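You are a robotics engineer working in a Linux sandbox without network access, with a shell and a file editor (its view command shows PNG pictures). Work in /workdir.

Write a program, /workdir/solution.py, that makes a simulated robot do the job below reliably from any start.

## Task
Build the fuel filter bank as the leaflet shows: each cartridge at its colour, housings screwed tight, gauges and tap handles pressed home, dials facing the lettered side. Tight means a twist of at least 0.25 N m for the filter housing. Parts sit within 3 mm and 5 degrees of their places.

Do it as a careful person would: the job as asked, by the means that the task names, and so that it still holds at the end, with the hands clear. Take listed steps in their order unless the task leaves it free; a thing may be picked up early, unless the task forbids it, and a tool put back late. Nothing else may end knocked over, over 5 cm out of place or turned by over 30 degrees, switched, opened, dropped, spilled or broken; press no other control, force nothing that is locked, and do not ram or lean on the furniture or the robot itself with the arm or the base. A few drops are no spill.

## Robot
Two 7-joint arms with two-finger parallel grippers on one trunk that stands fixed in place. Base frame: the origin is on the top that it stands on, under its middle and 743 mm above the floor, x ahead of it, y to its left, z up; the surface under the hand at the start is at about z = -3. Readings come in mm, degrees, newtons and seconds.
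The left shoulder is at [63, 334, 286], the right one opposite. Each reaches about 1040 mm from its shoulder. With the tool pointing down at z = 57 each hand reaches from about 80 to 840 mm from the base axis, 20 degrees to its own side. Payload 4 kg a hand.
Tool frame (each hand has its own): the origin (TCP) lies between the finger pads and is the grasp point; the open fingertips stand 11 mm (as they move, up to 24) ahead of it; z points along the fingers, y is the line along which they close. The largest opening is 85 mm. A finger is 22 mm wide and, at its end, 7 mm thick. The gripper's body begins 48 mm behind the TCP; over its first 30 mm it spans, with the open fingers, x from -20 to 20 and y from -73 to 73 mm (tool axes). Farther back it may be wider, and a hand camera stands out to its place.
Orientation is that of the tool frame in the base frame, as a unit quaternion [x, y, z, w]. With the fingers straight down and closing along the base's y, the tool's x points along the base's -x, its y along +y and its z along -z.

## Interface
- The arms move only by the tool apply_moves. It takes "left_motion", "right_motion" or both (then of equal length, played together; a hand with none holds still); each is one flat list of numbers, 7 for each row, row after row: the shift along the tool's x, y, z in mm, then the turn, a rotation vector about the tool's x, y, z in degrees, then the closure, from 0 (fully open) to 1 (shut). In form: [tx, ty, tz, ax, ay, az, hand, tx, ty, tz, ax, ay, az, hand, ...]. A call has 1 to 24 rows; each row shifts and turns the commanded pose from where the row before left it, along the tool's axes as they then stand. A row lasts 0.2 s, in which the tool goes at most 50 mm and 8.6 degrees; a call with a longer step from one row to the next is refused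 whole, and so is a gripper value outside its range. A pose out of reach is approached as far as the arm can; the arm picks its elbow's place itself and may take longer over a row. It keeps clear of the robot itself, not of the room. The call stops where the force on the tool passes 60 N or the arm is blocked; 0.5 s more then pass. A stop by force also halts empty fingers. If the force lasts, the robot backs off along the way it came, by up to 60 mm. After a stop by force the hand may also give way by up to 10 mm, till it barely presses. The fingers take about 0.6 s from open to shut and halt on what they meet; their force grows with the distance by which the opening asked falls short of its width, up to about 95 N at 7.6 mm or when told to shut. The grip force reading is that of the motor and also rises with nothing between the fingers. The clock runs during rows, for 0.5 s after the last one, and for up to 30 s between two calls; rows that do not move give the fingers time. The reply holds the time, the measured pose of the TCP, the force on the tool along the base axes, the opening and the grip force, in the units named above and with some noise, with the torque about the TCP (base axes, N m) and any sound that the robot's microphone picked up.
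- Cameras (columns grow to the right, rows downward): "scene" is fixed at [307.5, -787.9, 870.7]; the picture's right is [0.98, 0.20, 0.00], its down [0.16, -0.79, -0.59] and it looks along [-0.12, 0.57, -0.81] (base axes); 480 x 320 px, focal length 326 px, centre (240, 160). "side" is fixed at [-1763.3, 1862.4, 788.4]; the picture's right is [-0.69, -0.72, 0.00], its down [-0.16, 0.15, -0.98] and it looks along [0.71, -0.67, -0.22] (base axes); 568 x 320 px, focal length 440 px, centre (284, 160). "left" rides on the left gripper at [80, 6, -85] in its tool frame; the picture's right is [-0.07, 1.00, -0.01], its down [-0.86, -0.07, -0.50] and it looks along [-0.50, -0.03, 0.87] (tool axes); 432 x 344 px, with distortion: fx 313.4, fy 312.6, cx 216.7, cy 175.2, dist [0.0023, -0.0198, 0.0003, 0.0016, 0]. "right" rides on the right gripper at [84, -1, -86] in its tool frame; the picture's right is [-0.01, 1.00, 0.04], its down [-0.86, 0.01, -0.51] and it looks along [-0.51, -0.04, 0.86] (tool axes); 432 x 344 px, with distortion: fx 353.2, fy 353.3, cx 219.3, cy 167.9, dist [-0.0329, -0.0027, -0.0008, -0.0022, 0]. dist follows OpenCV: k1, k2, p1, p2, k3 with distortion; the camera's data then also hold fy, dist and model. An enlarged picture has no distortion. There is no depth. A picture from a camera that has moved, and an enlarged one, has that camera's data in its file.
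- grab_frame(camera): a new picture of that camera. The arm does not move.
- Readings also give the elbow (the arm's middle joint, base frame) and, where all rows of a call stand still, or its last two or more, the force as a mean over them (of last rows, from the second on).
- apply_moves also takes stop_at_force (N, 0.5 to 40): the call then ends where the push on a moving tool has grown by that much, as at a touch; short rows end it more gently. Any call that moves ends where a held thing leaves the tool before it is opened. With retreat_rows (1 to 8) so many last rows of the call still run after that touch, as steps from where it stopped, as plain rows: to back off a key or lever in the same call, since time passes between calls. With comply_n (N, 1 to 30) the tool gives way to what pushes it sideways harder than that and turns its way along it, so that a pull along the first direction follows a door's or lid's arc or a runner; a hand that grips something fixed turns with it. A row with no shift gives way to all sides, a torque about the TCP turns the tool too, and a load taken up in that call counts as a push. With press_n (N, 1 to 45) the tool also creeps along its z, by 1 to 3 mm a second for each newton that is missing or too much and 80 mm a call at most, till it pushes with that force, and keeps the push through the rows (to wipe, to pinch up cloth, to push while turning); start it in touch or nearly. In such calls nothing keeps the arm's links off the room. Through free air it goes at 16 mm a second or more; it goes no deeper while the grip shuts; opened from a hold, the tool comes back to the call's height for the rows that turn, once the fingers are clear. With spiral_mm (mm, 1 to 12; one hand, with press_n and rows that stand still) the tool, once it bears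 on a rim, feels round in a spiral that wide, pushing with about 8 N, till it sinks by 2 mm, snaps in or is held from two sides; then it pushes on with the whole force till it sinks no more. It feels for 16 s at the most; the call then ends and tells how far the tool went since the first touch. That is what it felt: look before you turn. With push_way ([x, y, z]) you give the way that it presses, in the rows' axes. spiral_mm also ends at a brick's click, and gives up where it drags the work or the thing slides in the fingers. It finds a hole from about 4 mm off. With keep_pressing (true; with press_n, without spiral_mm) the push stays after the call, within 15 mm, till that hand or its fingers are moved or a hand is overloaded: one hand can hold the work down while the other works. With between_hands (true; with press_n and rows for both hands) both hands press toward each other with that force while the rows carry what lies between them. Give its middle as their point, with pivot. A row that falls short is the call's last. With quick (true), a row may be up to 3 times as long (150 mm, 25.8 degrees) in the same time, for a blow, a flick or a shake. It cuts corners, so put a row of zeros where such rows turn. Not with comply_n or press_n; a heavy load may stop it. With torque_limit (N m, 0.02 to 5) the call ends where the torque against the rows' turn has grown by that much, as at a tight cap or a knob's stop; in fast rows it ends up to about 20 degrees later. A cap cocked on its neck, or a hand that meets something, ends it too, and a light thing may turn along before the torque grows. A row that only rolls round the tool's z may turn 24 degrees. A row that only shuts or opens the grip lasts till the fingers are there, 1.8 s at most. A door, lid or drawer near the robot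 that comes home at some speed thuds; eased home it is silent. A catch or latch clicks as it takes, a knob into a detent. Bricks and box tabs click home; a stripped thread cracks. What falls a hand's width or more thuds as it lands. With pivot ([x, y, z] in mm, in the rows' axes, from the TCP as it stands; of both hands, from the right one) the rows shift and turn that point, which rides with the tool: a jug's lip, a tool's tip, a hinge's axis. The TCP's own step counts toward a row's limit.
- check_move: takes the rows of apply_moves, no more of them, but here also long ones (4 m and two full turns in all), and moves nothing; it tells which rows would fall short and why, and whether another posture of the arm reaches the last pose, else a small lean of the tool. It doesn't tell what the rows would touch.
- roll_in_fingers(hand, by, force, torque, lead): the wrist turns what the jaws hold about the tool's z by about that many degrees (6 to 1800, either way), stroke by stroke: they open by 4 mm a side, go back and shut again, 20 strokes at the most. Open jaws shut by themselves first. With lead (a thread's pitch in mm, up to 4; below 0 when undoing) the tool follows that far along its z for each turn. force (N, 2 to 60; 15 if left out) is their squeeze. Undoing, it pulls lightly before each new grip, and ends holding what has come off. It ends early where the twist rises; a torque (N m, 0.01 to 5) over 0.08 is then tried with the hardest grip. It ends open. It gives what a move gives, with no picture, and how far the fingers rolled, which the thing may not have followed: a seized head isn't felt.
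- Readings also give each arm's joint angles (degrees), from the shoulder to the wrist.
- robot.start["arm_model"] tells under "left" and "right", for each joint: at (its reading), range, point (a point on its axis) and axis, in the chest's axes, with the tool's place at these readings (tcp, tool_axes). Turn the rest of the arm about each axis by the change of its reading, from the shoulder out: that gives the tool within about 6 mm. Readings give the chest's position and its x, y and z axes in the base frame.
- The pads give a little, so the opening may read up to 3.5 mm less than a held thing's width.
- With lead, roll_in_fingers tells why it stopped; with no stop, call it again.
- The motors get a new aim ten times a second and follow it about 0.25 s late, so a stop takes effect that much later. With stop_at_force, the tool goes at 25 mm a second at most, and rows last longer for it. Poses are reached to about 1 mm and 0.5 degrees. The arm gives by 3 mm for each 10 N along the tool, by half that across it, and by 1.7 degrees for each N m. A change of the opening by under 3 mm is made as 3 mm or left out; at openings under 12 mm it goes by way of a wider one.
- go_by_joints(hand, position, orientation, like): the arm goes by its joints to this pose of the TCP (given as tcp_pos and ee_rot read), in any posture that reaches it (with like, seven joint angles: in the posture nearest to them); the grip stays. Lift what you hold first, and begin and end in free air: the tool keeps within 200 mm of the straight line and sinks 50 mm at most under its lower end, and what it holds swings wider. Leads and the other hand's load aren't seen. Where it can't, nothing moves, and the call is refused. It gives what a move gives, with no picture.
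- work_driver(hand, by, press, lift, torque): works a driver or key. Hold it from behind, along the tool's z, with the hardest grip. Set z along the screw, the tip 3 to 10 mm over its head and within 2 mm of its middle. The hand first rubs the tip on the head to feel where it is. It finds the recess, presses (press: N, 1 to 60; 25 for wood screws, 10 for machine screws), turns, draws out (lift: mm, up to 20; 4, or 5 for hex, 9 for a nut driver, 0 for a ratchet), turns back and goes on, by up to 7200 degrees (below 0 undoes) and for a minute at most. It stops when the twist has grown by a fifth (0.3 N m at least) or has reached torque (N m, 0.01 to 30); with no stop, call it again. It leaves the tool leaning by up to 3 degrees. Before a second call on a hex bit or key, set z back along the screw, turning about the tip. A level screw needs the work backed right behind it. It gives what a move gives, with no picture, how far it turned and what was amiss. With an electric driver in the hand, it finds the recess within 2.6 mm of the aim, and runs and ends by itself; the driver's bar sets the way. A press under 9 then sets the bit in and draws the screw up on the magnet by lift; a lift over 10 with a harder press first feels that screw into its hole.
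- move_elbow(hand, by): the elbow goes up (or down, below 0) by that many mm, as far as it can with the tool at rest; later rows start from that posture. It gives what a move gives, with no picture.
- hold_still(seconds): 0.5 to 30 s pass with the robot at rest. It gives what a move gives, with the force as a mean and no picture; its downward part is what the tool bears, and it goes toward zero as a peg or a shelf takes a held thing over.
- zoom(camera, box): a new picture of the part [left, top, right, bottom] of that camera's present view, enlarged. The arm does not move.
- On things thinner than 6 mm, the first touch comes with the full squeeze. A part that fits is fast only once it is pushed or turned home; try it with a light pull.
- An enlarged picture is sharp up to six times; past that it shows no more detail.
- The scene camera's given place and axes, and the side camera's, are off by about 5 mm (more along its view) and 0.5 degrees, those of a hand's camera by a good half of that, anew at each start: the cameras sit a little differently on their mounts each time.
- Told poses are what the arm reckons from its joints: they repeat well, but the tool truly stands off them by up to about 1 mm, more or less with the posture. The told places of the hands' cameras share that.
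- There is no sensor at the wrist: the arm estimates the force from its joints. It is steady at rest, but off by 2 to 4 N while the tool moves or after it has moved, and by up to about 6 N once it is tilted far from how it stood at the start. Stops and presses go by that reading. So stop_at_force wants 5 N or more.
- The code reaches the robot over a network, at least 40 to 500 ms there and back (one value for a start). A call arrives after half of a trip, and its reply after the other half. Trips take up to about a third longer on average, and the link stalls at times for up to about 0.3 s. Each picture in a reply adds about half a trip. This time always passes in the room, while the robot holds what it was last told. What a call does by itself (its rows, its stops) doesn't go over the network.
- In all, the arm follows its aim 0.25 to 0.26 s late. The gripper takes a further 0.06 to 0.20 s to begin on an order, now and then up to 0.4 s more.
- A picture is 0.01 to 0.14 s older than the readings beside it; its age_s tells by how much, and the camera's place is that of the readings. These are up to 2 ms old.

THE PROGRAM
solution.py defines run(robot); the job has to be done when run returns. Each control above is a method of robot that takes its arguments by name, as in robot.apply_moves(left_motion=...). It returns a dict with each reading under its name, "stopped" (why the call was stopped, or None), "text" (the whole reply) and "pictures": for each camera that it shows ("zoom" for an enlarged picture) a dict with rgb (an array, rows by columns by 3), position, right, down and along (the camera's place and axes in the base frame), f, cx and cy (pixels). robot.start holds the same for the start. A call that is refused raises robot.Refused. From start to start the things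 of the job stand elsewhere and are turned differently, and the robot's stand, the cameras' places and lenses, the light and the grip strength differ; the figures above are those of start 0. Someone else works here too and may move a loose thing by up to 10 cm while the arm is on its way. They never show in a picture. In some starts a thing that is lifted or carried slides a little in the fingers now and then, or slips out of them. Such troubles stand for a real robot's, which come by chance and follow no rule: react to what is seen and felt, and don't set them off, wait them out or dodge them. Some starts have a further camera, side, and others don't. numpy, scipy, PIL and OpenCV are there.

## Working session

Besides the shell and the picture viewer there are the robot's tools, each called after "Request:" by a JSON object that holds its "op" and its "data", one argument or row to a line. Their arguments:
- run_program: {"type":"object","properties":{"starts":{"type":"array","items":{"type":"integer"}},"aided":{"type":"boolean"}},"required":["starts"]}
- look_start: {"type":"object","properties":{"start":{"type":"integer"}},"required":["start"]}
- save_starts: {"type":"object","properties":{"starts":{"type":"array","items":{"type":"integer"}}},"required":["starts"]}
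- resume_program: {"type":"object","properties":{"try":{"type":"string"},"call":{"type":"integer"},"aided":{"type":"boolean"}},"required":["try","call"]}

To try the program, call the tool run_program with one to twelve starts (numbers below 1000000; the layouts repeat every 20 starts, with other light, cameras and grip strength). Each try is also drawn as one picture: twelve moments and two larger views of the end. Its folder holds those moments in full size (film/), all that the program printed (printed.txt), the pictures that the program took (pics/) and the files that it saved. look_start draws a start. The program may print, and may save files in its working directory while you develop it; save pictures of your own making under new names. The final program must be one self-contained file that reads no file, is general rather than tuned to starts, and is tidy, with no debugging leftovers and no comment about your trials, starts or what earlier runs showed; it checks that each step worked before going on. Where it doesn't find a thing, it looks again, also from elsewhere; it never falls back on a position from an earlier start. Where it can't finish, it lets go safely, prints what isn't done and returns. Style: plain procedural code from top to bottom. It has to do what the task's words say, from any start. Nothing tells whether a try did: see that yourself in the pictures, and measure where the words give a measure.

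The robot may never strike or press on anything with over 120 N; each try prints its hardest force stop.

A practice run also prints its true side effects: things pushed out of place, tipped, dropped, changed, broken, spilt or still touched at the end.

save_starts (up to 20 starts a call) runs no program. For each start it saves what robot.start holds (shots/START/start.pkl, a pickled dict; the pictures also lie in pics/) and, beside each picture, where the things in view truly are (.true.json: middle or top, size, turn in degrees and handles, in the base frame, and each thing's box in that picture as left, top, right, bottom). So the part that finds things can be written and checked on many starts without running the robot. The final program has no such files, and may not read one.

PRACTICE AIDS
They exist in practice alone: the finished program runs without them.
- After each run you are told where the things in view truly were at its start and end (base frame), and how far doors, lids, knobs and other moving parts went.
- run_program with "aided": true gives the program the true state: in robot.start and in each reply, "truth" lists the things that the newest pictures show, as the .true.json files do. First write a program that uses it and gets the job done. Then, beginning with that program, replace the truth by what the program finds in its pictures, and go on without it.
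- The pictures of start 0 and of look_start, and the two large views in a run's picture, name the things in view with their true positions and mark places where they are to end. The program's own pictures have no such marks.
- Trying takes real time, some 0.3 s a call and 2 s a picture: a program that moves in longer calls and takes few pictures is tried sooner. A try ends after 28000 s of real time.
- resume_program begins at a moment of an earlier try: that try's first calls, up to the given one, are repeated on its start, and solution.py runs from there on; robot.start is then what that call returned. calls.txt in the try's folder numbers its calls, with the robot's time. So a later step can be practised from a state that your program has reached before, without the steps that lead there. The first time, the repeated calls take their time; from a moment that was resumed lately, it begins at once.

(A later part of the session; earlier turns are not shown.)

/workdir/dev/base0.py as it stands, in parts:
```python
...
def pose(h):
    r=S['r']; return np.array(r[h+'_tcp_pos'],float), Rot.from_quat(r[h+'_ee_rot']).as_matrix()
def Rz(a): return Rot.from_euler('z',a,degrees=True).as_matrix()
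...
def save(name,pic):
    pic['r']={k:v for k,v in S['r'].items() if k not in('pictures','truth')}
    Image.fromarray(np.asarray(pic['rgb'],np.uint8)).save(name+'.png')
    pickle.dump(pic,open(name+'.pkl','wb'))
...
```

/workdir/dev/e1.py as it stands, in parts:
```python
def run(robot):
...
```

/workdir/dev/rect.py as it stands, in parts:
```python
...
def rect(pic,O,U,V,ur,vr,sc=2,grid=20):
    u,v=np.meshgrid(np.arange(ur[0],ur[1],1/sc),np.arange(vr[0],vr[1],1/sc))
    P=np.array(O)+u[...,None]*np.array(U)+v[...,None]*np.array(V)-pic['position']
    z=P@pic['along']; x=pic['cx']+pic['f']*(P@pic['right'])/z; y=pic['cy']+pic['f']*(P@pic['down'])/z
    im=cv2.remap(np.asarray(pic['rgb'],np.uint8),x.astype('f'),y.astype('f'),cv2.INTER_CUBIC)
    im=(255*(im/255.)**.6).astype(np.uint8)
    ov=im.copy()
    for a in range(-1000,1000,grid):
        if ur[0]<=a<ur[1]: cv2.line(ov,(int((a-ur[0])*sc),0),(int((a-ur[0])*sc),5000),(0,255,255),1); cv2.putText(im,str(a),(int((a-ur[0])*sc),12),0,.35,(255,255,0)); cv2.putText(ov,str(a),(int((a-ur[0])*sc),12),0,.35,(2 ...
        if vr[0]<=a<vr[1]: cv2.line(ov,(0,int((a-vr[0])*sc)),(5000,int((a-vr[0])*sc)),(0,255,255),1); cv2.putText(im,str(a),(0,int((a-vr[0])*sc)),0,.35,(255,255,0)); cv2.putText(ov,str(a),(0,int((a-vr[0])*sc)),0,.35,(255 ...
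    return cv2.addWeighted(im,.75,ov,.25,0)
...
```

View /workdir/v/m.png

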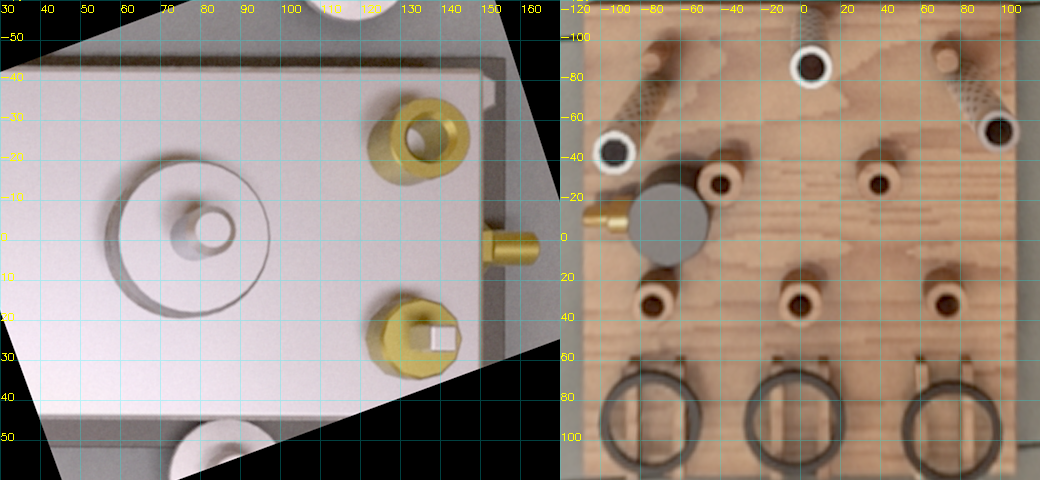

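```bash
cd /workdir; mkdir -p src; cat > src/p0_geom.py <<'EOF'
"""Builds the fuel filter bank: seal rings, core tubes, cartridges, end plugs, housings, tap handles, gauges.

Lengths are in mm, angles in degrees, poses are 4 x 4 matrices in the base frame.
"""
import itertools

import cv2
import numpy as np
from scipy.spatial.transform import Rotation

HANDS = ("left", "right")
OTHER = {"left": "right", "right": "left"}
UP = np.array([0.0, 0.0, 1.0])

# What is known about the robot and the bench; run() fills it.
W = {}


# ---------------------------------------------------------------- poses

def shift(x=0.0, y=0.0, z=0.0):
    pose = np.eye(4)
    pose[:3, 3] = x, y, z
    return pose


def turn(x=0.0, y=0.0, z=0.0):
    """The pose that turns by a rotation vector."""
    pose = np.eye(4)
    pose[:3, :3] = cv2.Rodrigues(np.radians([float(x), float(y), float(z)]))[0]
    return pose


def turn_of(pose):
    """The rotation vector of a pose."""
    return np.degrees(Rotation.from_matrix(pose[:3, :3]).as_rotvec())


def inv(pose):
    return np.linalg.inv(pose)


def apply(pose, points):
    return np.asarray(points, float) @ pose[:3, :3].T + pose[:3, 3]


def norm(vectors):
    return np.linalg.norm(vectors, axis=-1)


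def unit(vectors):
    return vectors / np.maximum(norm(vectors), 1e-9)[..., None]


def heading(vector):
    return np.degrees(np.arctan2(vector[1], vector[0]))


def frame(origin, z, x):
    """The pose at origin with this z axis and its x axis as near to x as can be."""
    z = unit(np.asarray(z, float))
    y = unit(np.cross(z, x))
    pose = shift(*origin)
    pose[:3, :3] = np.column_stack([np.cross(y, z), y, z])
    return pose


def blend(a, b, share):
    pose = a @ turn(*turn_of(inv(a) @ b) * share)
    pose[:3, 3] += (b[:3, 3] - a[:3, 3]) * share
    return pose


# ---------------------------------------------------------------- solids
# A shape is a list of convex solids. Each has corners, which give its outline in a picture,
# and a box or cylinder round them, which serves for distances and for what it hides.

def block(centre, half, pose=np.eye(4)):
    corners = np.array(list(itertools.product((-1, 1), repeat=3))) * half
    return {"pose": pose @ shift(*centre), "half": np.array(half, float), "round": False, "corners": corners}


def lathe(profile, pose=np.eye(4)):
    """A turned solid from (z, radius) pairs; a single pair makes a flat rim."""
    z, r = np.array(profile, float).T
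    middle = (z.min() + z.max()) / 2
    a = np.radians(np.arange(0, 360, 7.5))
    corners = np.vstack([np.column_stack([q * np.cos(a), q * np.sin(a), 0 * a + h - middle]) for h, q in zip(z, r)])
    return {"pose": pose @ shift(z=middle), "half": np.array([r.max(), r.max(), z.max() - middle]),
            "round": True, "corners": corners}


def rod(radius, low, high, pose=np.eye(4)):
    return lathe([(low, radius), (high, radius)], pose)


def placed(shape, pose):
    return [dict(solid, pose=pose @ solid["pose"]) for solid in shape]


def scaled(shape, scale):
    return [dict(solid, pose=shift(*solid["pose"][:3, 3] * (scale - 1)) @ solid["pose"],
                 half=solid["half"] * scale, corners=solid["corners"] * scale) for solid in shape]


def corners_of(shape):
    return np.vstack([apply(solid["pose"], solid["corners"]) for solid in shape])


def distance(solid, points):
    """Signed distance of points from a solid."""
    local = (points - solid["pose"][:3, 3]) @ solid["pose"][:3, :3]
    over = np.abs(local) - solid["half"]
    if solid["round"]:
        over = np.stack([norm(local[..., :2]) - solid["half"][0], over[..., 2]], -1)
    return norm(np.maximum(over, 0)) + np.minimum(over.max(-1), 0)


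def hides(solid, points, eye, margin=0.0):
    """Whether the solid stands between each point and the eye."""
    start = (points - solid["pose"][:3, 3]) @ solid["pose"][:3, :3]
    way = (eye - points) @ solid["pose"][:3, :3] + 1e-9
    half = solid["half"] + margin
    low, high = np.sort([(-half - start) / way, (half - start) / way], axis=0)
    if solid["round"]:
        a, b = (way[:, :2] ** 2).sum(1), (way[:, :2] * start[:, :2]).sum(1)
        root = np.sqrt(np.maximum(b * b - a * ((start[:, :2] ** 2).sum(1) - half[0] ** 2), 0))
        low[:, 0], high[:, 0] = (-b - root) / a, (-b + root) / a
    return np.minimum(high.min(1), 1) > np.maximum(low.max(1), 0.002)


EOF
cat > src/p2_fit.py <<'EOF'
# ---------------------------------------------------------------- fitting shapes to pictures

def make_view(hand, picture):
    """A picture without distortion, with its camera's told pose and its edges."""
    rgb = np.ascontiguousarray(picture["rgb"], np.uint8)
    f, cx, cy = picture["f"], picture["cx"] - 0.5, picture["cy"] - 0.5
    if "dist" in picture:
        lens = np.array([[f, 0, cx], [0, picture.get("fy", f), cy], [0, 0, 1]])
        plain = np.array([[f, 0, cx], [0, f, cy], [0, 0, 1]])
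        maps = cv2.initUndistortRectifyMap(lens, np.array(picture["dist"], float), None, plain,
                                           rgb.shape[1::-1], cv2.CV_32FC1)
        rgb = cv2.remap(rgb, *maps, cv2.INTER_CUBIC, borderMode=cv2.BORDER_REPLICATE)
    tone = cv2.GaussianBlur(20 * np.sqrt(rgb.astype(np.float32) + 10), (0, 0), 0.9)
    return {"hand": hand, "rgb": rgb, "f": f, "centre": np.array([cx, cy]),
            "told": frame(picture["position"], picture["along"], picture["right"]),
            "slopes": [cv2.Sobel(tone, cv2.CV_32F, *d) / 8 for d in ((1, 0), (0, 1))]}


def eye_of(view):
    return view["told"] @ W["lens_error"][view["hand"]]


def pixels(view, local):
    """Pixels of points given in the camera's frame."""
    return view["centre"] + view["f"] * local[..., :2] / np.maximum(local[..., 2:], 1)


def project(view, points):
    return pixels(view, apply(inv(eye_of(view)), points))


def in_picture(view, uv, border=2):
    return ((uv > border) & (uv < np.array(view["rgb"].shape[1::-1]) - 1 - border)).all(-1)


def sample(image, uv):
    return cv2.remap(image, uv.astype(np.float32), None, cv2.INTER_LINEAR, borderMode=cv2.BORDER_REPLICATE)


def outline(shape, pose, view, screens):
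    """Visible points along the outlines of a shape's solids, in the shape's frame, and their normals in the picture.

    The pose and the screens (solids that may hide the shape) are given in the camera's frame.
    """
    points, normals, owners = [], [], []
    for index, solid in enumerate(shape):
        corners = apply(solid["pose"], solid["corners"])
        local = apply(pose, corners)
        if local[:, 2].min() < 20:
            continue
        uv = pixels(view, local)
        first = cv2.convexHull(uv.astype(np.float32), returnPoints=False)[:, 0]
        second = np.roll(first, -1)
        sides = uv[second] - uv[first]
        run_up = np.r_[0, np.cumsum(norm(sides))]
        along = np.arange(1.0, run_up[-1], np.clip(run_up[-1] / 120, 2, 8))
        side = np.searchsorted(run_up, along) - 1
        share = (along - run_up[side]) / norm(sides)[side]
        a, b = first[side], second[side]
        share = share * local[a, 2] / (share * local[a, 2] + (1 - share) * local[b, 2])
        points.append(corners[a] + share[:, None] * (corners[b] - corners[a]))
        normals.append(unit(sides[side])[:, ::-1] * (1, -1))
        owners.append(np.full(len(side), index))
    if not points:
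        return np.zeros((0, 3)), np.zeros((0, 2))
    points, normals, owners = np.vstack(points), np.vstack(normals), np.concatenate(owners)
    keep = in_picture(view, pixels(view, apply(pose, points)))
    points, normals, owners = points[keep], normals[keep], owners[keep]
    keep, eye, local = np.ones(len(points), bool), inv(pose)[:3, 3], apply(pose, points)
    for index, solid in enumerate(shape):
        if solid["half"].min() > 0 and not solid.get("open"):
            keep &= (owners == index) | ~hides(solid, points, eye)
    for solid in screens:
        keep &= ~hides(solid, local, np.zeros(3))
    return points[keep], normals[keep]


def edge_strength(view, uv, normals):
    """How strong an edge across each normal is at the pixels uv (points x trials x 2)."""
    dx, dy = (sample(slope, uv) for slope in view["slopes"])
    nx, ny = normals.astype(np.float32).T[:, :, None, None]
    return np.maximum(norm(dx * nx + dy * ny) - norm(dx * ny - dy * nx), 0) * in_picture(view, uv, 0)


def nearest_edges(view, uv, normals, reach):
    """For each outline point, the distance along its normal to the likeliest edge, and a weight from 0 to 1."""
    steps = np.arange(-reach - 1, reach + 1.1, 1.0)
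    strength = edge_strength(view, uv[:, None] + normals[:, None] * steps[:, None], normals)
    before, here, after = strength[:, :-2], strength[:, 1:-1], strength[:, 2:]
    weight = (here >= before) * (here > after) * here ** 2 / (here ** 2 + 2.5 ** 2)
    best = np.arange(len(uv)), np.argmax(weight * here ** 0.25 * np.exp(-(steps[1:-1] / reach) ** 2), 1)
    bend = np.minimum(before[best] - 2 * here[best] + after[best], -1e-6)
    return steps[1:-1][best[1]] + np.clip((before[best] - after[best]) / (2 * bend), -0.5, 0.5), weight[best]


def fit(terms, spread, reaches, guess=None):
    """Finds the parameters that lay outlines on the edges of pictures.

    A term is (shape, view, where, screens); where(parameters) gives the shape's pose in that camera's frame.
    spread is how far each parameter is expected to lie from zero, reaches are the search widths in pixels.
    Returns the parameters and, for each term, the share of its outline that lies on an edge.
    """
    spread = np.asarray(spread, float)
    values = np.zeros(len(spread)) if guess is None else np.array(guess, float)
    for reach in reaches:
        slopes, misses, weights, shares = [], [], [], []
        for shape, view, where, screens in terms:
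            pose = where(values)
            points, normals = outline(shape, pose, view, screens)
            if len(points) < 8:
                shares.append(0.0)
                continue
            uv = pixels(view, apply(pose, points))
            miss, weight = nearest_edges(view, uv, normals, reach)
            moved = [pixels(view, apply(where(values + step), points)) - uv for step in np.diag(spread) * 1e-3]
            slopes.append((np.array(moved) * normals).sum(-1).T * 1e3)
            misses.append(miss)
            weights.append(weight)
            shares.append(float(np.mean((weight > 0.25) & (np.abs(miss) < 1.5))))
        if not slopes:
            break
        slope, miss, weight = np.vstack(slopes), np.concatenate(misses), np.concatenate(weights)
        change = np.zeros(len(spread))
        for _ in range(6):
            trust = 0.2 * weight / (1 + ((miss - slope @ change) / (0.25 * reach)) ** 2)
            change = np.linalg.solve((slope.T * trust) @ slope + np.eye(len(spread)),
                                     (slope.T * trust) @ miss - values / spread)
        values = values + change * spread
    return values, shares


EOF
cat > dev/dbg.py <<'EOF'
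import pickle, json, sys, os, time
from PIL import Image
np.set_printoptions(precision=2,suppress=True,linewidth=200)
def L(f): return pickle.load(open(f,'rb'))
def draw(view,items,sc=1,label=''):
    im=cv2.resize(view['rgb'],None,fx=sc,fy=sc,interpolation=cv2.INTER_CUBIC)
    for k,(shape,pose,screens) in enumerate(items):
        p,n=outline(shape,pose,view,screens)
        for u in pixels(view,apply(pose,p)):
            x,y=np.round((u+.5)*sc-.5).astype(int); im[y,x]=[(0,255,0),(255,0,255),(0,255,255)][k%3]
    if label: cv2.putText(im,label,(2,12),0,.42,(255,255,0))
    return im
def sheet(ims,cols,name):
    h=max(i.shape[0] for i in ims); w=max(i.shape[1] for i in ims)
    A=np.zeros((h*((len(ims)+cols-1)//cols),w*cols,3),np.uint8)
    for k,i in enumerate(ims): A[k//cols*h:k//cols*h+i.shape[0],k%cols*w:k%cols*w+i.shape[1]]=i
    Image.fromarray(A).save(name)
def shapefit(terms,spread,reaches,guess=None):
    """terms: (shape_fn(values), view, where(values), screens); shape may vary with the values"""
    from scipy.spatial import cKDTree
    spread=np.asarray(spread,float); values=np.zeros(len(spread)) if guess is None else np.array(guess,float)
    for reach in reaches:
        SL,M,Wt,sh=[],[],[],[]; cache={}
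        for fn,view,where,screens in terms:
            if fn not in cache: cache[fn]=[corners_of(fn(values+st)) for st in np.vstack([0*spread,np.diag(spread)*1e-3])]
            CS=cache[fn]
            pose=where(values); shape=fn(values); pts,nr=outline(shape,pose,view,screens)
            if len(pts)<8: sh.append(0); continue
            # express each point by two corners of a hull side
            A=[];B=[];o=0
            for s in shape:
                uv=pixels(view,apply(pose@s['pose'],s['corners'])); f=cv2.convexHull(uv.astype('f'),returnPoints=False)[:,0]
                A+=list(f+o);B+=list(np.roll(f,-1)+o);o+=len(uv)
            A=np.array(A);B=np.array(B);C=CS[0];d=C[B]-C[A]
            t=np.clip(((pts[:,None]-C[A])*d).sum(-1)/((d*d).sum(-1)+1e-9),0,1)
            k=norm(C[A]+t[...,None]*d-pts[:,None]).argmin(1); t=t[np.arange(len(k)),k][:,None]; a,b=A[k],B[k]
            uv=pixels(view,apply(pose,pts)); miss,w=nearest_edges(view,uv,nr,reach)
            f=lambda C,v: pixels(view,apply(where(v),C[a]*(1-t)+C[b]*t))
            u0=f(C,values)
            SL.append(np.array([((f(C2,values+st)-u0)*nr).sum(-1) for C2,st in zip(CS[1:],np.diag(spread)*1e-3)]).T*1e3); M.append(miss); Wt.append(w)
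            sh.append((round(float(np.mean((w>.25)&(abs(miss)<1.5))),2),round(float(np.median(abs(miss[w>.25]))),2)))
        sl,miss,w=np.vstack(SL),np.concatenate(M),np.concatenate(Wt); ch=0*spread
        for _ in range(6):
            tr=.2*w/(1+((miss-sl@ch)/(.25*reach))**2); ch=np.linalg.solve((sl.T*tr)@sl+np.eye(len(spread)),(sl.T*tr)@miss-values/spread)
        values=values+ch*spread
    return values,sh
def six(v): return shift(*v[:3])@turn(*v[3:6])
def toolpose(r,h):
    T=shift(*r[h+'_tcp_pos']); T[:3,:3]=Rotation.from_quat(r[h+'_ee_rot']).as_matrix(); return T
EOF
cat > dev/t_man.py <<'EOF'
for f in ['src/p0_geom.py','src/p2_fit.py','dev/dbg.py']: exec(open(f).read())
R='runs/006_start0/'
D0=dict(L=148,Wd=43,H=29,pitch=75,br=18.5,bh=14,bc=1,pr=5.3,ph=33,pt=4,pc=2,ex=131,ey=23,ty=23,sr=9.5,sh=16,sb=4.8,tr=9.5,th=10,q=3,qh=24,PL=163,PW=52,PH=5)
K=list(D0)
def man(v):
    d={k:D0[k]+v[i] for i,k in enumerate(K)}; globals().update({'_'+k:x for k,x in d.items()})
    s=[block((0,0,-_H/2),(_L,_Wd,_H/2)),block((0,0,-_H-_PH/2),(_PL,_PW,_PH/2))]
    for i in(-1,0,1):
        at=shift(i*_pitch); s+=[lathe([(0,_br),(_bh-_bc,_br),(_bh,_br-_bc)],at),lathe([(_bh,_pr),(_ph-_pc,_pr),(_ph,_pt)],at)]
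    for i in(-1,1):
        a=shift(i*_ex,_ey);b=shift(i*_ex,-_ty)
        s+=[rod(_sr,0,_sh,a),rod(_tr,0,_th,b),block((0,0,(_th+_qh)/2),(_q,_q,(_qh-_th)/2),b)]
    return s
n=len(K); terms=[]; names=[]
M0=shift(269,-40,32)@turn(z=-84.6)
for hi,h in enumerate(HANDS):
    for k in range(5):
        for t in('f','z0','z2'):
            p=L(R+f'{h}{k}_{t}.pkl'); v=make_view(h,p); T=toolpose(p['r'],h)
            scr=placed([block((0,s*55,-25),(16,17,41)) for s in(-1,1)],inv(v['told'])@T)
            def where(x,v=v,hi=hi,k=k):
                o=n+16+3*(hi*5+k)
                return inv(shift(*x[o:o+3])@v['told']@six(x[n+4+6*hi:]))@M0@shift(*x[n:n+3])@turn(z=x[n+3])
            terms.append((man,v,where,scr)); names.append(f'{h}{k}{t}')
sp=np.r_[[1e-3]*n,5,5,5,2,[3,3,3,.4,.4,.4]*2,[1e-3]*30]
x,sh=shapefit(terms[::3],sp,[8,6,4,3]); print(x[n:n+16],sh)
sp[:n]=1.5; sp[n+16:]=.3
x,sh=shapefit(terms,sp,[8,6,6,4,4,3,3,2,2],x); print(x[n:n+16],sh)
print({k:round(float(D0[k]+x[i]),2) for i,k in enumerate(K)}); print(x[n+16:].reshape(-1,3))
sheet([draw(terms[i][1],[(man(x),terms[i][2](x),terms[i][3])],2,names[i]) for i in (1,10,20,25)],2,'v/m.png')
pickle.dump({h:six(x[n+4+6*i:]) for i,h in enumerate(HANDS)},open('dev/lens0.pkl','wb'))
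EOF
time python3 dev/t_man.py
```

```text
[ 1.38  2.17 -1.09 -0.37 -1.56  0.38  5.61 -0.13 -0.22  0.09  1.02 -1.27 11.87  0.11  0.41 -0.06] [(0.82, 0.63), (0.85, 0.78), (0.83, 0.88), (0.79, 0.56), (0.82, 0.8), (0.9, 0.6), (0.79, 0.68), (0.88, 0.89), (0.85, 0.69), (0.86, 0.9)]
[ 1.74  2.49 -0.9  -0.39 -2.26  0.08 -1.57 -0.15 -0.09  0.08  1.31 -1.82  5.59  0.08  0.31 -0.06] [(0.96, 0.6), (0.94, 0.26), (0.95, 0.27), (0.89, 0.54), (0.9, 0.31), (0.9, 0.41), (0.9, 0.72), (0.9, 0.33), (0.89, 0.36), (0.87, 0.43), (0.79, 0.26), (0.88, 0.33), (0.86, 0.58), (0.9, 0.32), (0.88, 0.25), (0.96, 0.48), (0.96, 0.34), (0.96, 0.27), (0.89, 0.34), (0.89, 0.56), (0.91, 0.38), (0.94, 0.5), (0.92, 0.3), (0.93, 0.26), (0.9, 0.35), (0.83, 0.38), (0.91, 0.2), (0.9, 0.45), (0.89, 0.4), (0.95, 0.32)]
{'L': 151.97, 'Wd': 43.27, 'H': 29.92, 'pitch': 76.28, 'br': 19.23, 'bh': 14.15, 'bc': 4.64, 'pr': 5.64, 'ph': 33.23, 'pt': 4.0, 'pc': 1.77, 'ex': 133.01, 'ey': 24.31, 'ty': 24.05, 'sr': 9.73, 'sh': 14.88, 'sb': 4.8, 'tr': 9.88, 'th': 10.26, 'q': 2.9, 'qh': 22.94, 'PL': 162.51, 'PW': 53.99, 'PH': 4.02}
[[ 0.11 -0.    0.15]
 [-0.02  0.19  0.11]
 [ 0.13  0.21 -0.17]
 [ 0.15  0.02  0.03]
 [ 0.21  0.2  -0.1 ]
 [-0.12  0.01  0.04]
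 [-0.26 -0.11  0.19]
 [-0.04 -0.05 -0.21]
 [-0.25 -0.24 -0.06]
 [ 0.07 -0.21  0.03]]
real	0m12.383s
user	0m13.319s
sys	0m0.709s
```

View /workdir/v/m.png

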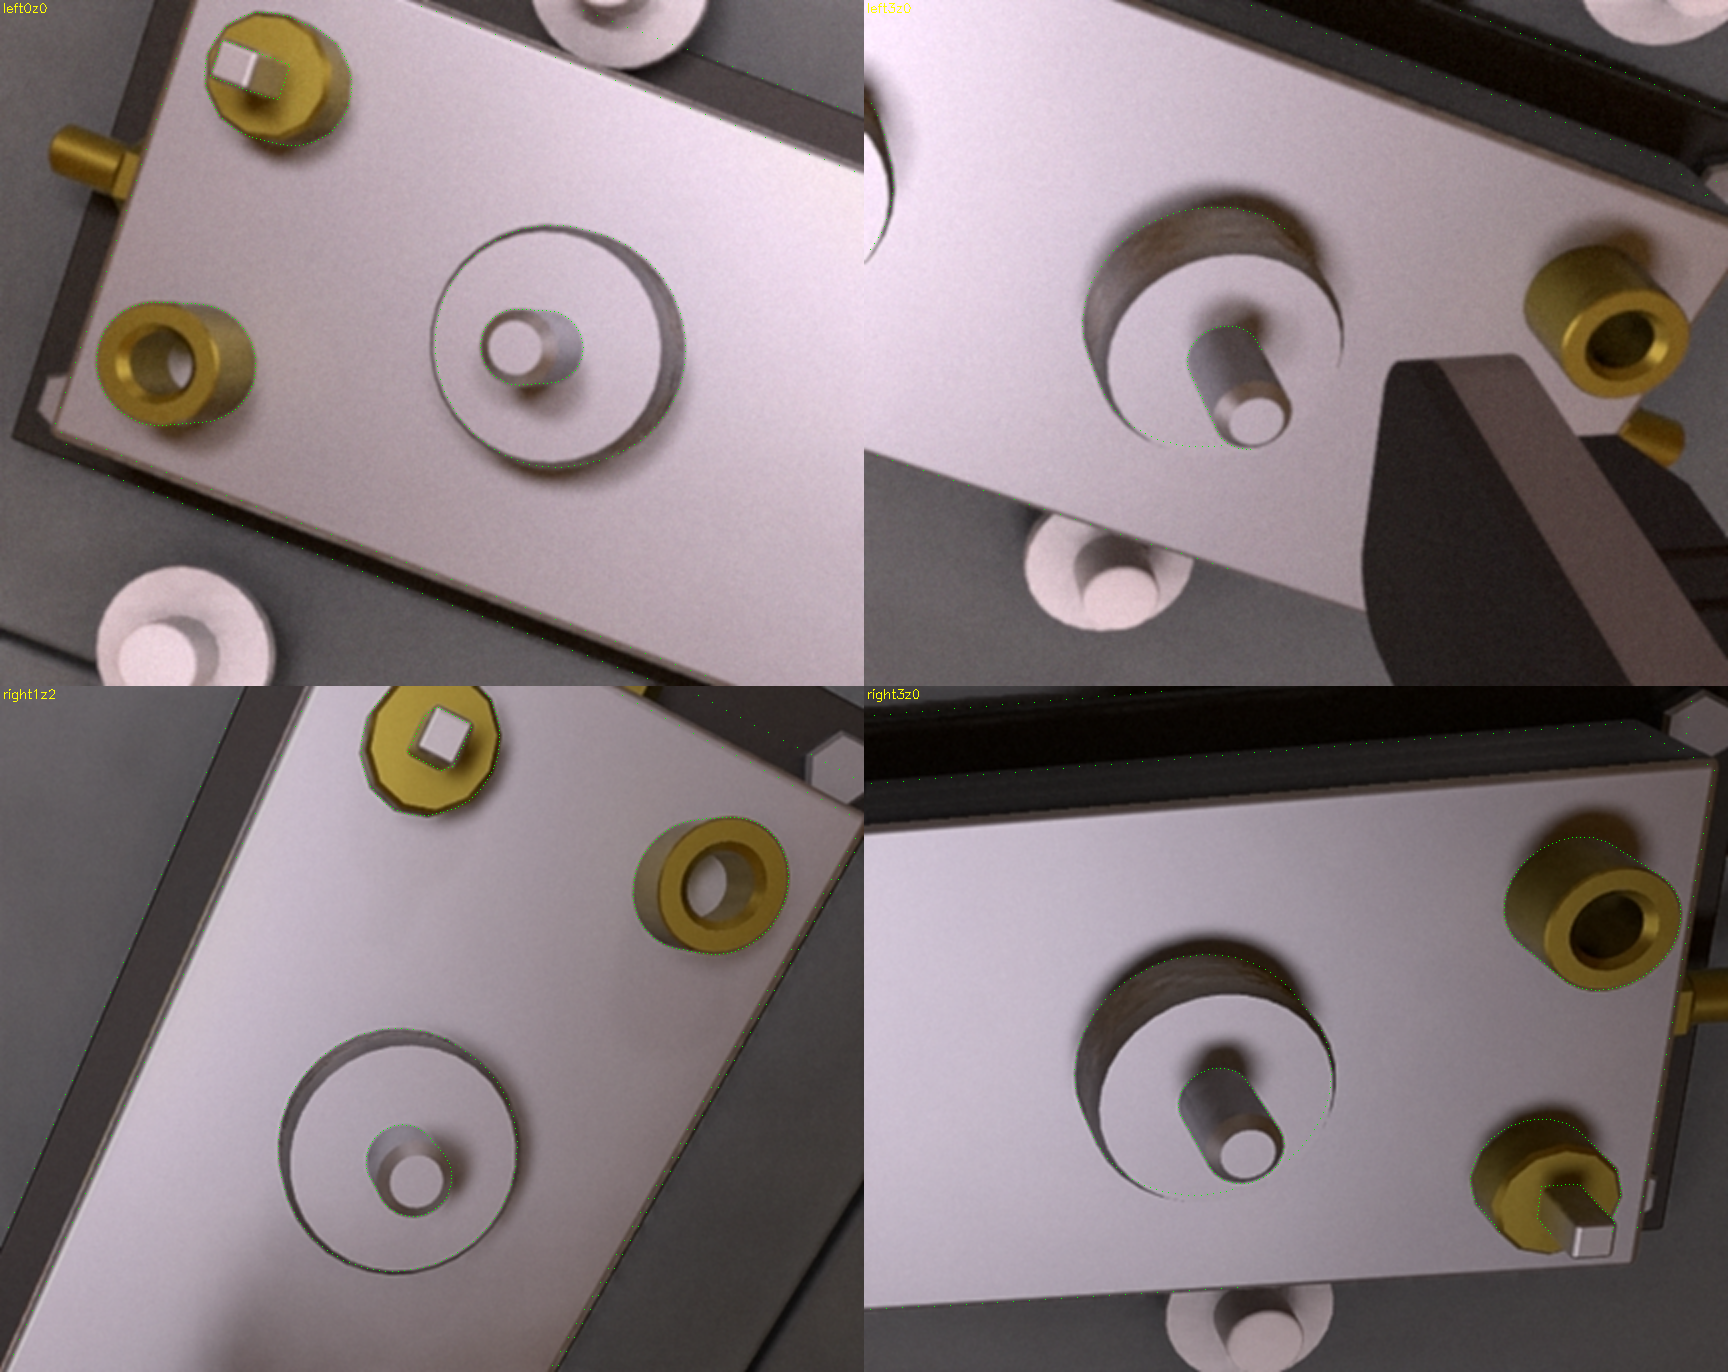

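```bash
cd /workdir; cat > dev/t_man.py <<'EOF'
for f in ['src/p0_geom.py','src/p2_fit.py','dev/dbg.py']: exec(open(f).read())
R='runs/006_start0/'
D0=dict(L=151,Wd=43,H=30,pitch=76,br=19.1,bh=14,bt=18,bc=1.5,pr=5.6,ph=33,pt=4,pc=1.8,ex=132.5,ey=24,sr=9.7,sh=14.8,tr=9.8,th=10,q=2.9,qh=23,PL=164,PW=54,PH=4,
  fx=11,fy0=42.6,fy1=44,fy2=49.5,fz0=-26,fr=4,fx2=11)
K=list(D0)
def setv(v): globals().update({'_'+k:D0[k]+v[i] for i,k in enumerate(K)})
def man(v):
    setv(v)
    s=[block((0,0,0),(_L,_Wd,0)),block((0,0,-_H-_PH/2),(_PL,_PW,_PH/2))]
    for i in(-1,0,1):
        at=shift(i*_pitch); s+=[lathe([(_bh,_bt)],at),lathe([(_ph,_pt)],at),lathe([(_bh,_pr),(_ph-_pc,_pr),(_ph,_pt)],at)]
    for i in(-1,1):
        a=shift(i*_ex,_ey);b=shift(i*_ex,-_ey)
        s+=[rod(_sr,0,_sh,a),rod(_tr,0,_th,b),block((0,0,(_th+_qh)/2),(_q,_q,(_qh-_th)/2),b)]
    return s
def fing(v):
    setv(v); out=[]
    a=np.radians(np.arange(0,91,15))
    for sg in(-1,1):
        s=block((0,0,0),(0,0,0))
        s['corners']=np.array([(x,sg*y,z) for y in(_fy0,_fy2) for x,z in [(_fx,_fz0),(-_fx,_fz0)]+[(q*(_fx-_fr+_fr*np.cos(t)),11-_fr+_fr*np.sin(t)) for q in(-1,1) for t in a]])
        out.append(s)
        s=block((0,0,0),(0,0,0)); s['corners']=np.array([(_fx,sg*_fy1,z) for z in(_fz0+1,7)]); out.append(s)
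    return out
n=len(K); terms=[]; names=[]; ft=[]
M0=shift(270.5,-37.5,31)@turn(z=-85)
for hi,h in enumerate(HANDS):
    ms=[inv(make_view(h,p)['told'])@toolpose(p['r'],h) for p in [L(R+f'{h}{k}_f.pkl') for k in range(5)]]
    print([m[:3,3] for m in ms]); mount=np.mean(ms,0)
    for k in range(5):
        for t in('f','z0','z2'):
            p=L(R+f'{h}{k}_{t}.pkl'); v=make_view(h,p)
            scr=placed([block((0,s*55,-25),(14,15,38)) for s in(-1,1)],mount)+placed([block((0,0,-16),(150,42,13))],inv(v['told'])@M0)*0
            def where(x,v=v,hi=hi,k=k):
                o=n+16+3*(hi*5+k)
                return inv(shift(*x[o:o+3])@v['told']@six(x[n+4+6*hi:]))@M0@shift(*x[n:n+3])@turn(z=x[n+3])
            terms.append((man,v,where,scr)); names.append(f'{h}{k}{t}')
        if k in(0,2):
          for t in('g0','g2'):
            v=make_view(h,L(R+f'{h}{k}_{t}.pkl'))
            ft.append((fing,v,lambda x,hi=hi,mount=mount: inv(six(x[n+4+6*hi:]))@mount,[]))
sp=np.r_[[1e-3]*n,5,5,5,2,[3,3,3,.4,.4,.4]*2,[1e-3]*30]
x,sh=shapefit(terms[::3],sp,[8,6,4,3]); print(x[n:n+16])
x,sh=shapefit(terms[::3]+ft,sp,[24,16,12,8,6,4,3],x); print(x[n:n+16],sh[-8:])
sp[:n]=1.5; sp[n+16:]=.3; sp[K.index('fy0')]=1e-3
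x,sh=shapefit(terms+ft,sp,[8,6,6,4,4,3,3,2,2],x); print(x[n:n+16],sh[-8:])
print({k:round(float(D0[k]+x[i]),2) for i,k in enumerate(K)}); print(x[n+16:].reshape(-1,3).T)
sheet([draw(ft[i][1],[(fing(x),ft[i][2](x),[])],1) for i in range(8)],4,'v/m.png')
pickle.dump({h:six(x[n+4+6*i:]) for i,h in enumerate(HANDS)},open('dev/lens0.pkl','wb'))
EOF
time python3 dev/t_man.py
```

```text
[array([ -1.08,  26.17, 113.81]), array([ -0.9 ,  26.36, 113.7 ]), array([ -0.88,  26.08, 114.12]), array([ -0.85,  26.2 , 113.56]), array([ -0.5 ,  26.15, 113.62])]
[array([  4.89,  29.59, 118.14]), array([  4.98,  29.45, 118.24]), array([  5.22,  29.3 , 118.27]), array([  4.83,  29.48, 118.27]), array([  4.57,  29.45, 118.12])]
[ 3.98  0.86  0.11 -0.06 -2.18  0.32  0.19 -0.08 -0.1   0.17  1.46 -1.35  7.11  0.18  0.29 -0.01]
[ 4.    1.    1.75  0.11 -2.1   0.43 -2.03 -0.12 -0.12 -0.05  1.5  -1.41  5.17  0.1   0.27 -0.16] [(0.76, 0.08), (0.75, 0.12), (0.75, 0.26), (0.75, 0.11), (0.78, 0.17), (0.76, 0.16), (0.76, 0.17), (0.8, 0.2)]
[ 4.09  0.91  0.2   0.15 -2.09  0.35 -2.22 -0.12 -0.12 -0.05  1.43 -1.57  5.08  0.11  0.29 -0.19] [(0.97, 0.14), (0.92, 0.1), (0.96, 0.15), (0.92, 0.09), (0.96, 0.08), (0.97, 0.04), (0.95, 0.09), (0.98, 0.05)]
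{'L': 152.33, 'Wd': 43.5, 'H': 29.18, 'pitch': 76.36, 'br': 19.1, 'bh': 14.14, 'bt': 17.96, 'bc': 1.5, 'pr': 5.65, 'ph': 33.02, 'pt': 3.93, 'pc': 1.41, 'ex': 133.2, 'ey': 24.22, 'sr': 9.74, 'sh': 14.92, 'tr': 9.89, 'th': 10.31, 'q': 2.91, 'qh': 22.82, 'PL': 163.37, 'PW': 54.03, 'PH': 4.08, 'fx': 10.9, 'fy0': 42.6, 'fy1': 44.18, 'fy2': 49.26, 'fz0': -25.69, 'fr': 4.63, 'fx2': 11.0}
[[ 0.07  0.    0.14  0.18  0.19 -0.18 -0.29 -0.05 -0.16  0.08]
 [ 0.01  0.2   0.15  0.01  0.23 -0.01 -0.14 -0.03 -0.22 -0.19]
 [ 0.15  0.09 -0.16  0.   -0.1   0.1  -0.07 -0.12 -0.02  0.14]]
real	0m18.436s
user	0m19.971s
sys	0m1.045s
```

View /workdir/v/m.png

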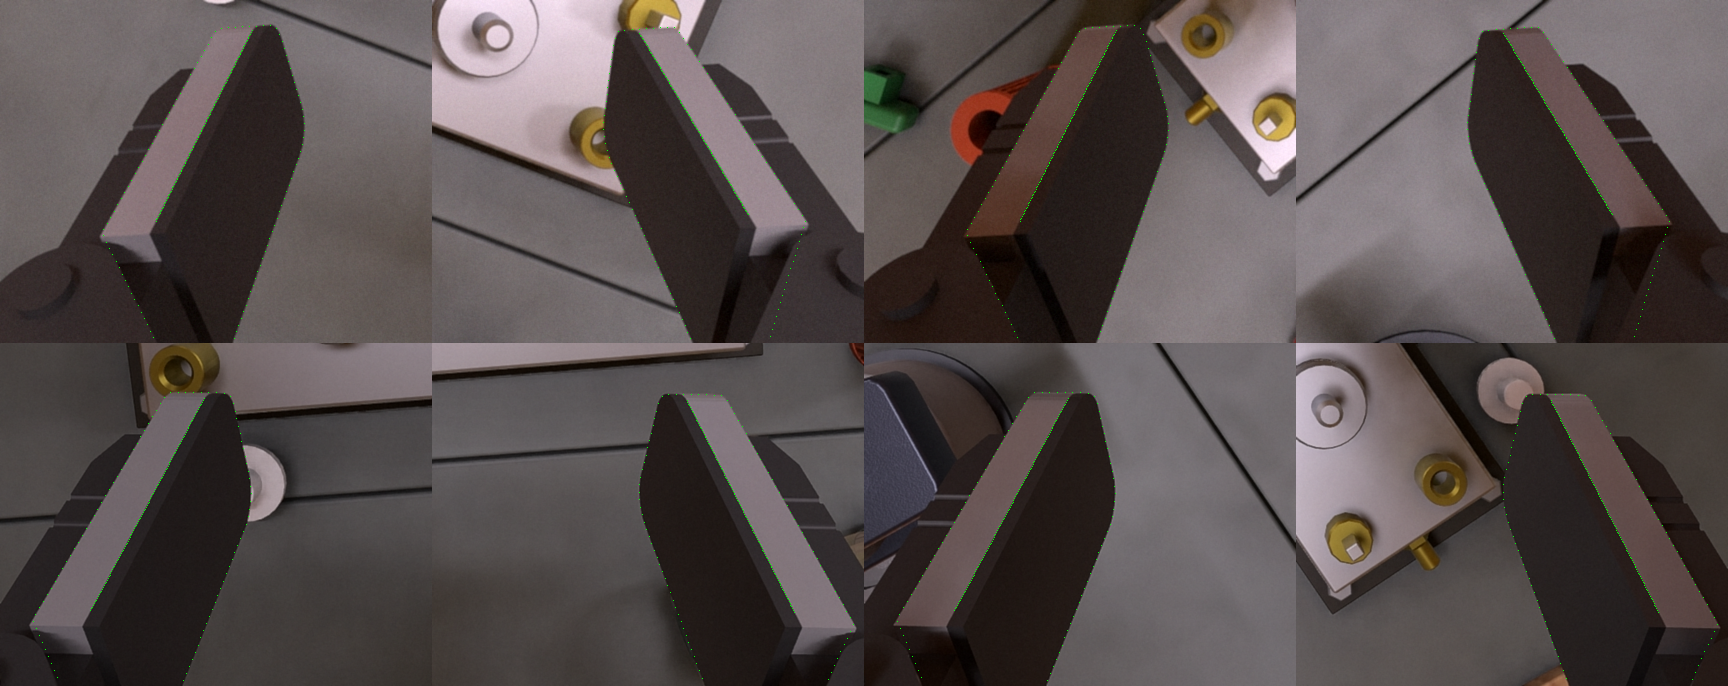

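```bash
cd /workdir; cat > dev/t_parts.py <<'EOF'
for f in ['src/p0_geom.py','src/p2_fit.py','dev/dbg.py']: exec(open(f).read())
W['lens_error']=L('dev/lens0.pkl')
def V(run,h,n): return make_view(h,L(f'runs/{run:03d}_start0/{n}.pkl'))
def onz(v,u,z):
    E=eye_of(v); d=E[:3,:3]@np.r_[(np.array(u)-v['centre'])/v['f'],1]; return E[:3,3]+d*(z-E[2,3])/d[2]
ims=[]
def go(name,D0,fn,views,T0,sp=(2,2,.01,.01,.01,.01),reaches=(20,14,10,8,6,4,3,2,2)):
    K=list(D0); n=len(K)
    f=lambda v: fn(**{k:D0[k]+v[i] for i,k in enumerate(K)})
    P=lambda x: shift(*x[n:n+3])@shift(*T0[:3,3])@turn(*x[n+3:n+6])@shift(*-T0[:3,3])@T0
    terms=[(f,v,lambda x,v=v,i=i: inv(shift(*x[n+6+3*i:n+9+3*i])@eye_of(v))@P(x),[]) for i,v in enumerate(views)]
    s=np.r_[[1e-3]*n,sp,[.2]*3*len(views)]
    x,sh=shapefit(terms,s,reaches[:3]); s[:n]=1
    x,sh=shapefit(terms,s,reaches[1:],x)
    print(name,{k:round(float(D0[k]+x[i]),2) for i,k in enumerate(K)},P(x)[:3,3],x[n+3:n+6],sh)
    for t in terms: ims.append(draw(t[1],[(f(x),t[2](x),[])],1,name))
Z=-2.7
go('ring',dict(ro=24.4,ri=20,h=3.8),lambda ro,ri,h:[rod(ro,0,h),lathe([(h,ri)])],[V(5,'right','r_a'),V(5,'right','r_b')],shift(206,-330,14),(2,2,2,.01,.01,.01))
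go('tube',dict(ro=8.1,ri=5.9,h=65.4,c=.5),lambda ro,ri,h,c:[lathe([(0,ro-c),(c,ro),(h-c,ro),(h,ro-c)]),lathe([(h,ri)])],[V(5,'right','tu_a'),V(5,'right','tu_b')],shift(360,-326,6.7),(2,2,1,.01,.01,.01))
go('cart',dict(ro=16.2,ri=8.8,h=65.4),lambda ro,ri,h:[rod(ro,0,h),lathe([(h,ri)])],[V(4,'left','c_a')],shift(301,187,Z))
go('plug',dict(rs=5.7,rt=4.2,ct=3,z1=11,z2=14,rd=15.3,rk=6.7,h=25.3),lambda rs,rt,ct,z1,z2,rd,rk,h:[lathe([(0,rt),(ct,rs),(z1,rs)]),rod(rd,z1,z2),lathe([(z2,rk),(h-1,rk),(h,rk-1)])],[V(4,'right','p_a')],shift(475,-514,Z))
go('gauge',dict(rs=4.7,rt=3.3,ct=2.6,z1=13,z2=23,rn=7.7,zc=42,r=19.3,t=9.2),lambda rs,rt,ct,z1,z2,rn,zc,r,t:[lathe([(0,rt),(ct,rs),(z1,rs)]),rod(rn,z1,z2+1),rod(r,-t,t,shift(z=zc)@turn(x=90))],[V(5,'right','g_a'),V(5,'right','g_b')],frame([304,-297.5,16],[.035,-1,0],[1,0,0]),(2,2,1,.01,.01,3))
def hous(r1,z1,r2,z2,z3,rb,h,c): return [rod(r1,0,z1),rod(r2,z2,z3),dict(rod(rb,z1,z2),open=False),lathe([(z3,rb),(h-c,rb),(h-.3*c,rb-.3*c),(h,rb-c)])]
H0=dict(r1=23.6,z1=16,r2=23.4,z2=79,z3=90,rb=22.6,h=99,c=4)
d=np.array([np.cos(np.radians(-70)),np.sin(np.radians(-70)),0])
go('hous',H0,hous,[V(4,'left','h_top'),V(4,'left','h_a'),V(4,'right','h_b')],frame(np.array([410,153,21])+49.5*d,-d,UP),(2,2,1,1,1,3))
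go('hous',H0,hous,[V(4,'left','h_st')],shift(308,428,Z))
def handle(a,hz,l,w,h,r):
    s=block((0,0,(hz+h)/2),(l,w,(h-hz)/2))
    dirs=unit(np.array([d for d in itertools.product((0,1,2),repeat=3) if max(d)==2],float))
    s['corners']=np.vstack([(s['half']-r+r*dirs)*sg for sg in itertools.product((-1,1),repeat=3)])
    return [block((0,0,hz/2),(a,a,hz/2)),s]
va,vb=V(4,'left','t_a'),V(4,'left','t_b')
c=[onz(va,(432-x,343-(y-687)),Z+14.5) for x,y in [(190,868),(147,932),(222,974),(263,912)]]; print(np.array(c))
o=(c[0]+c[1])/2-[0,0,7.2]
go('handle',dict(a=7.2,hz=14,l=20.5,w=6,h=24,r=2.5),handle,[va,vb,V(4,'left','t_full')],frame(o,c[3]-c[0],c[1]-c[0]),(2,2,.1,3,3,3))
sheet(ims,4,'v/m.png')
EOF
time python3 dev/t_parts.py
```

```text
ring {'ro': 24.52, 'ri': 19.84, 'h': 3.41} [ 206.55 -330.51   14.79] [ 0. -0. -0.] [(0.99, 0.17), (0.95, 0.16)]
tube {'ro': 8.66, 'ri': 6.05, 'h': 65.73, 'c': 1.52} [ 360.5  -326.58    6.35] [0. 0. 0.] [(0.8, 0.51), (0.91, 0.12)]
cart {'ro': 16.35, 'ri': 8.91, 'h': 65.43} [300.56 186.91  -2.7 ] [ 0.  0. -0.] [(0.97, 0.2)]
plug {'rs': 5.93, 'rt': 4.4, 'ct': 2.04, 'z1': 11.0, 'z2': 14.78, 'rd': 15.29, 'rk': 6.97, 'h': 25.18} [ 474.19 -514.84   -2.7 ] [-0.  0. -0.] [(0.84, 0.18)]
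gauge {'rs': 4.62, 'rt': 3.29, 'ct': 2.12, 'z1': 13.15, 'z2': 22.3, 'rn': 7.9, 'zc': 41.85, 'r': 19.45, 't': 8.54} [ 304.61 -297.21   16.31] [ 0.   -0.    0.37] [(0.79, 0.21), (0.86, 0.17)]
hous {'r1': 24.04, 'z1': 16.54, 'r2': 23.87, 'z2': 78.35, 'z3': 91.05, 'rb': 23.78, 'h': 98.52, 'c': 4.55} [426.72 106.66  20.88] [ 0.11 -0.    0.04] [(0.94, 0.27), (0.73, 0.57), (0.86, 0.61)]
hous {'r1': 24.17, 'z1': 15.5, 'r2': 24.19, 'z2': 78.71, 'z3': 90.83, 'rb': 23.04, 'h': 98.68, 'c': 3.83} [306.95 428.14  -2.7 ] [-0. -0.  0.] [(0.87, 0.35)]
[[354.42 244.96  11.8 ]
 [366.5  254.17  11.8 ]
 [358.02 264.15  11.8 ]
 [346.44 255.74  11.8 ]]
handle {'a': 7.48, 'hz': 13.29, 'l': 20.75, 'w': 7.06, 'h': 24.8, 'r': 2.33} [360.41 249.42   4.6 ] [0.23 0.2  0.97] [(0.81, 0.35), (0.93, 0.34), (0.74, 0.5)]
real	0m2.760s
user	0m2.815s
sys	0m0.088s
```

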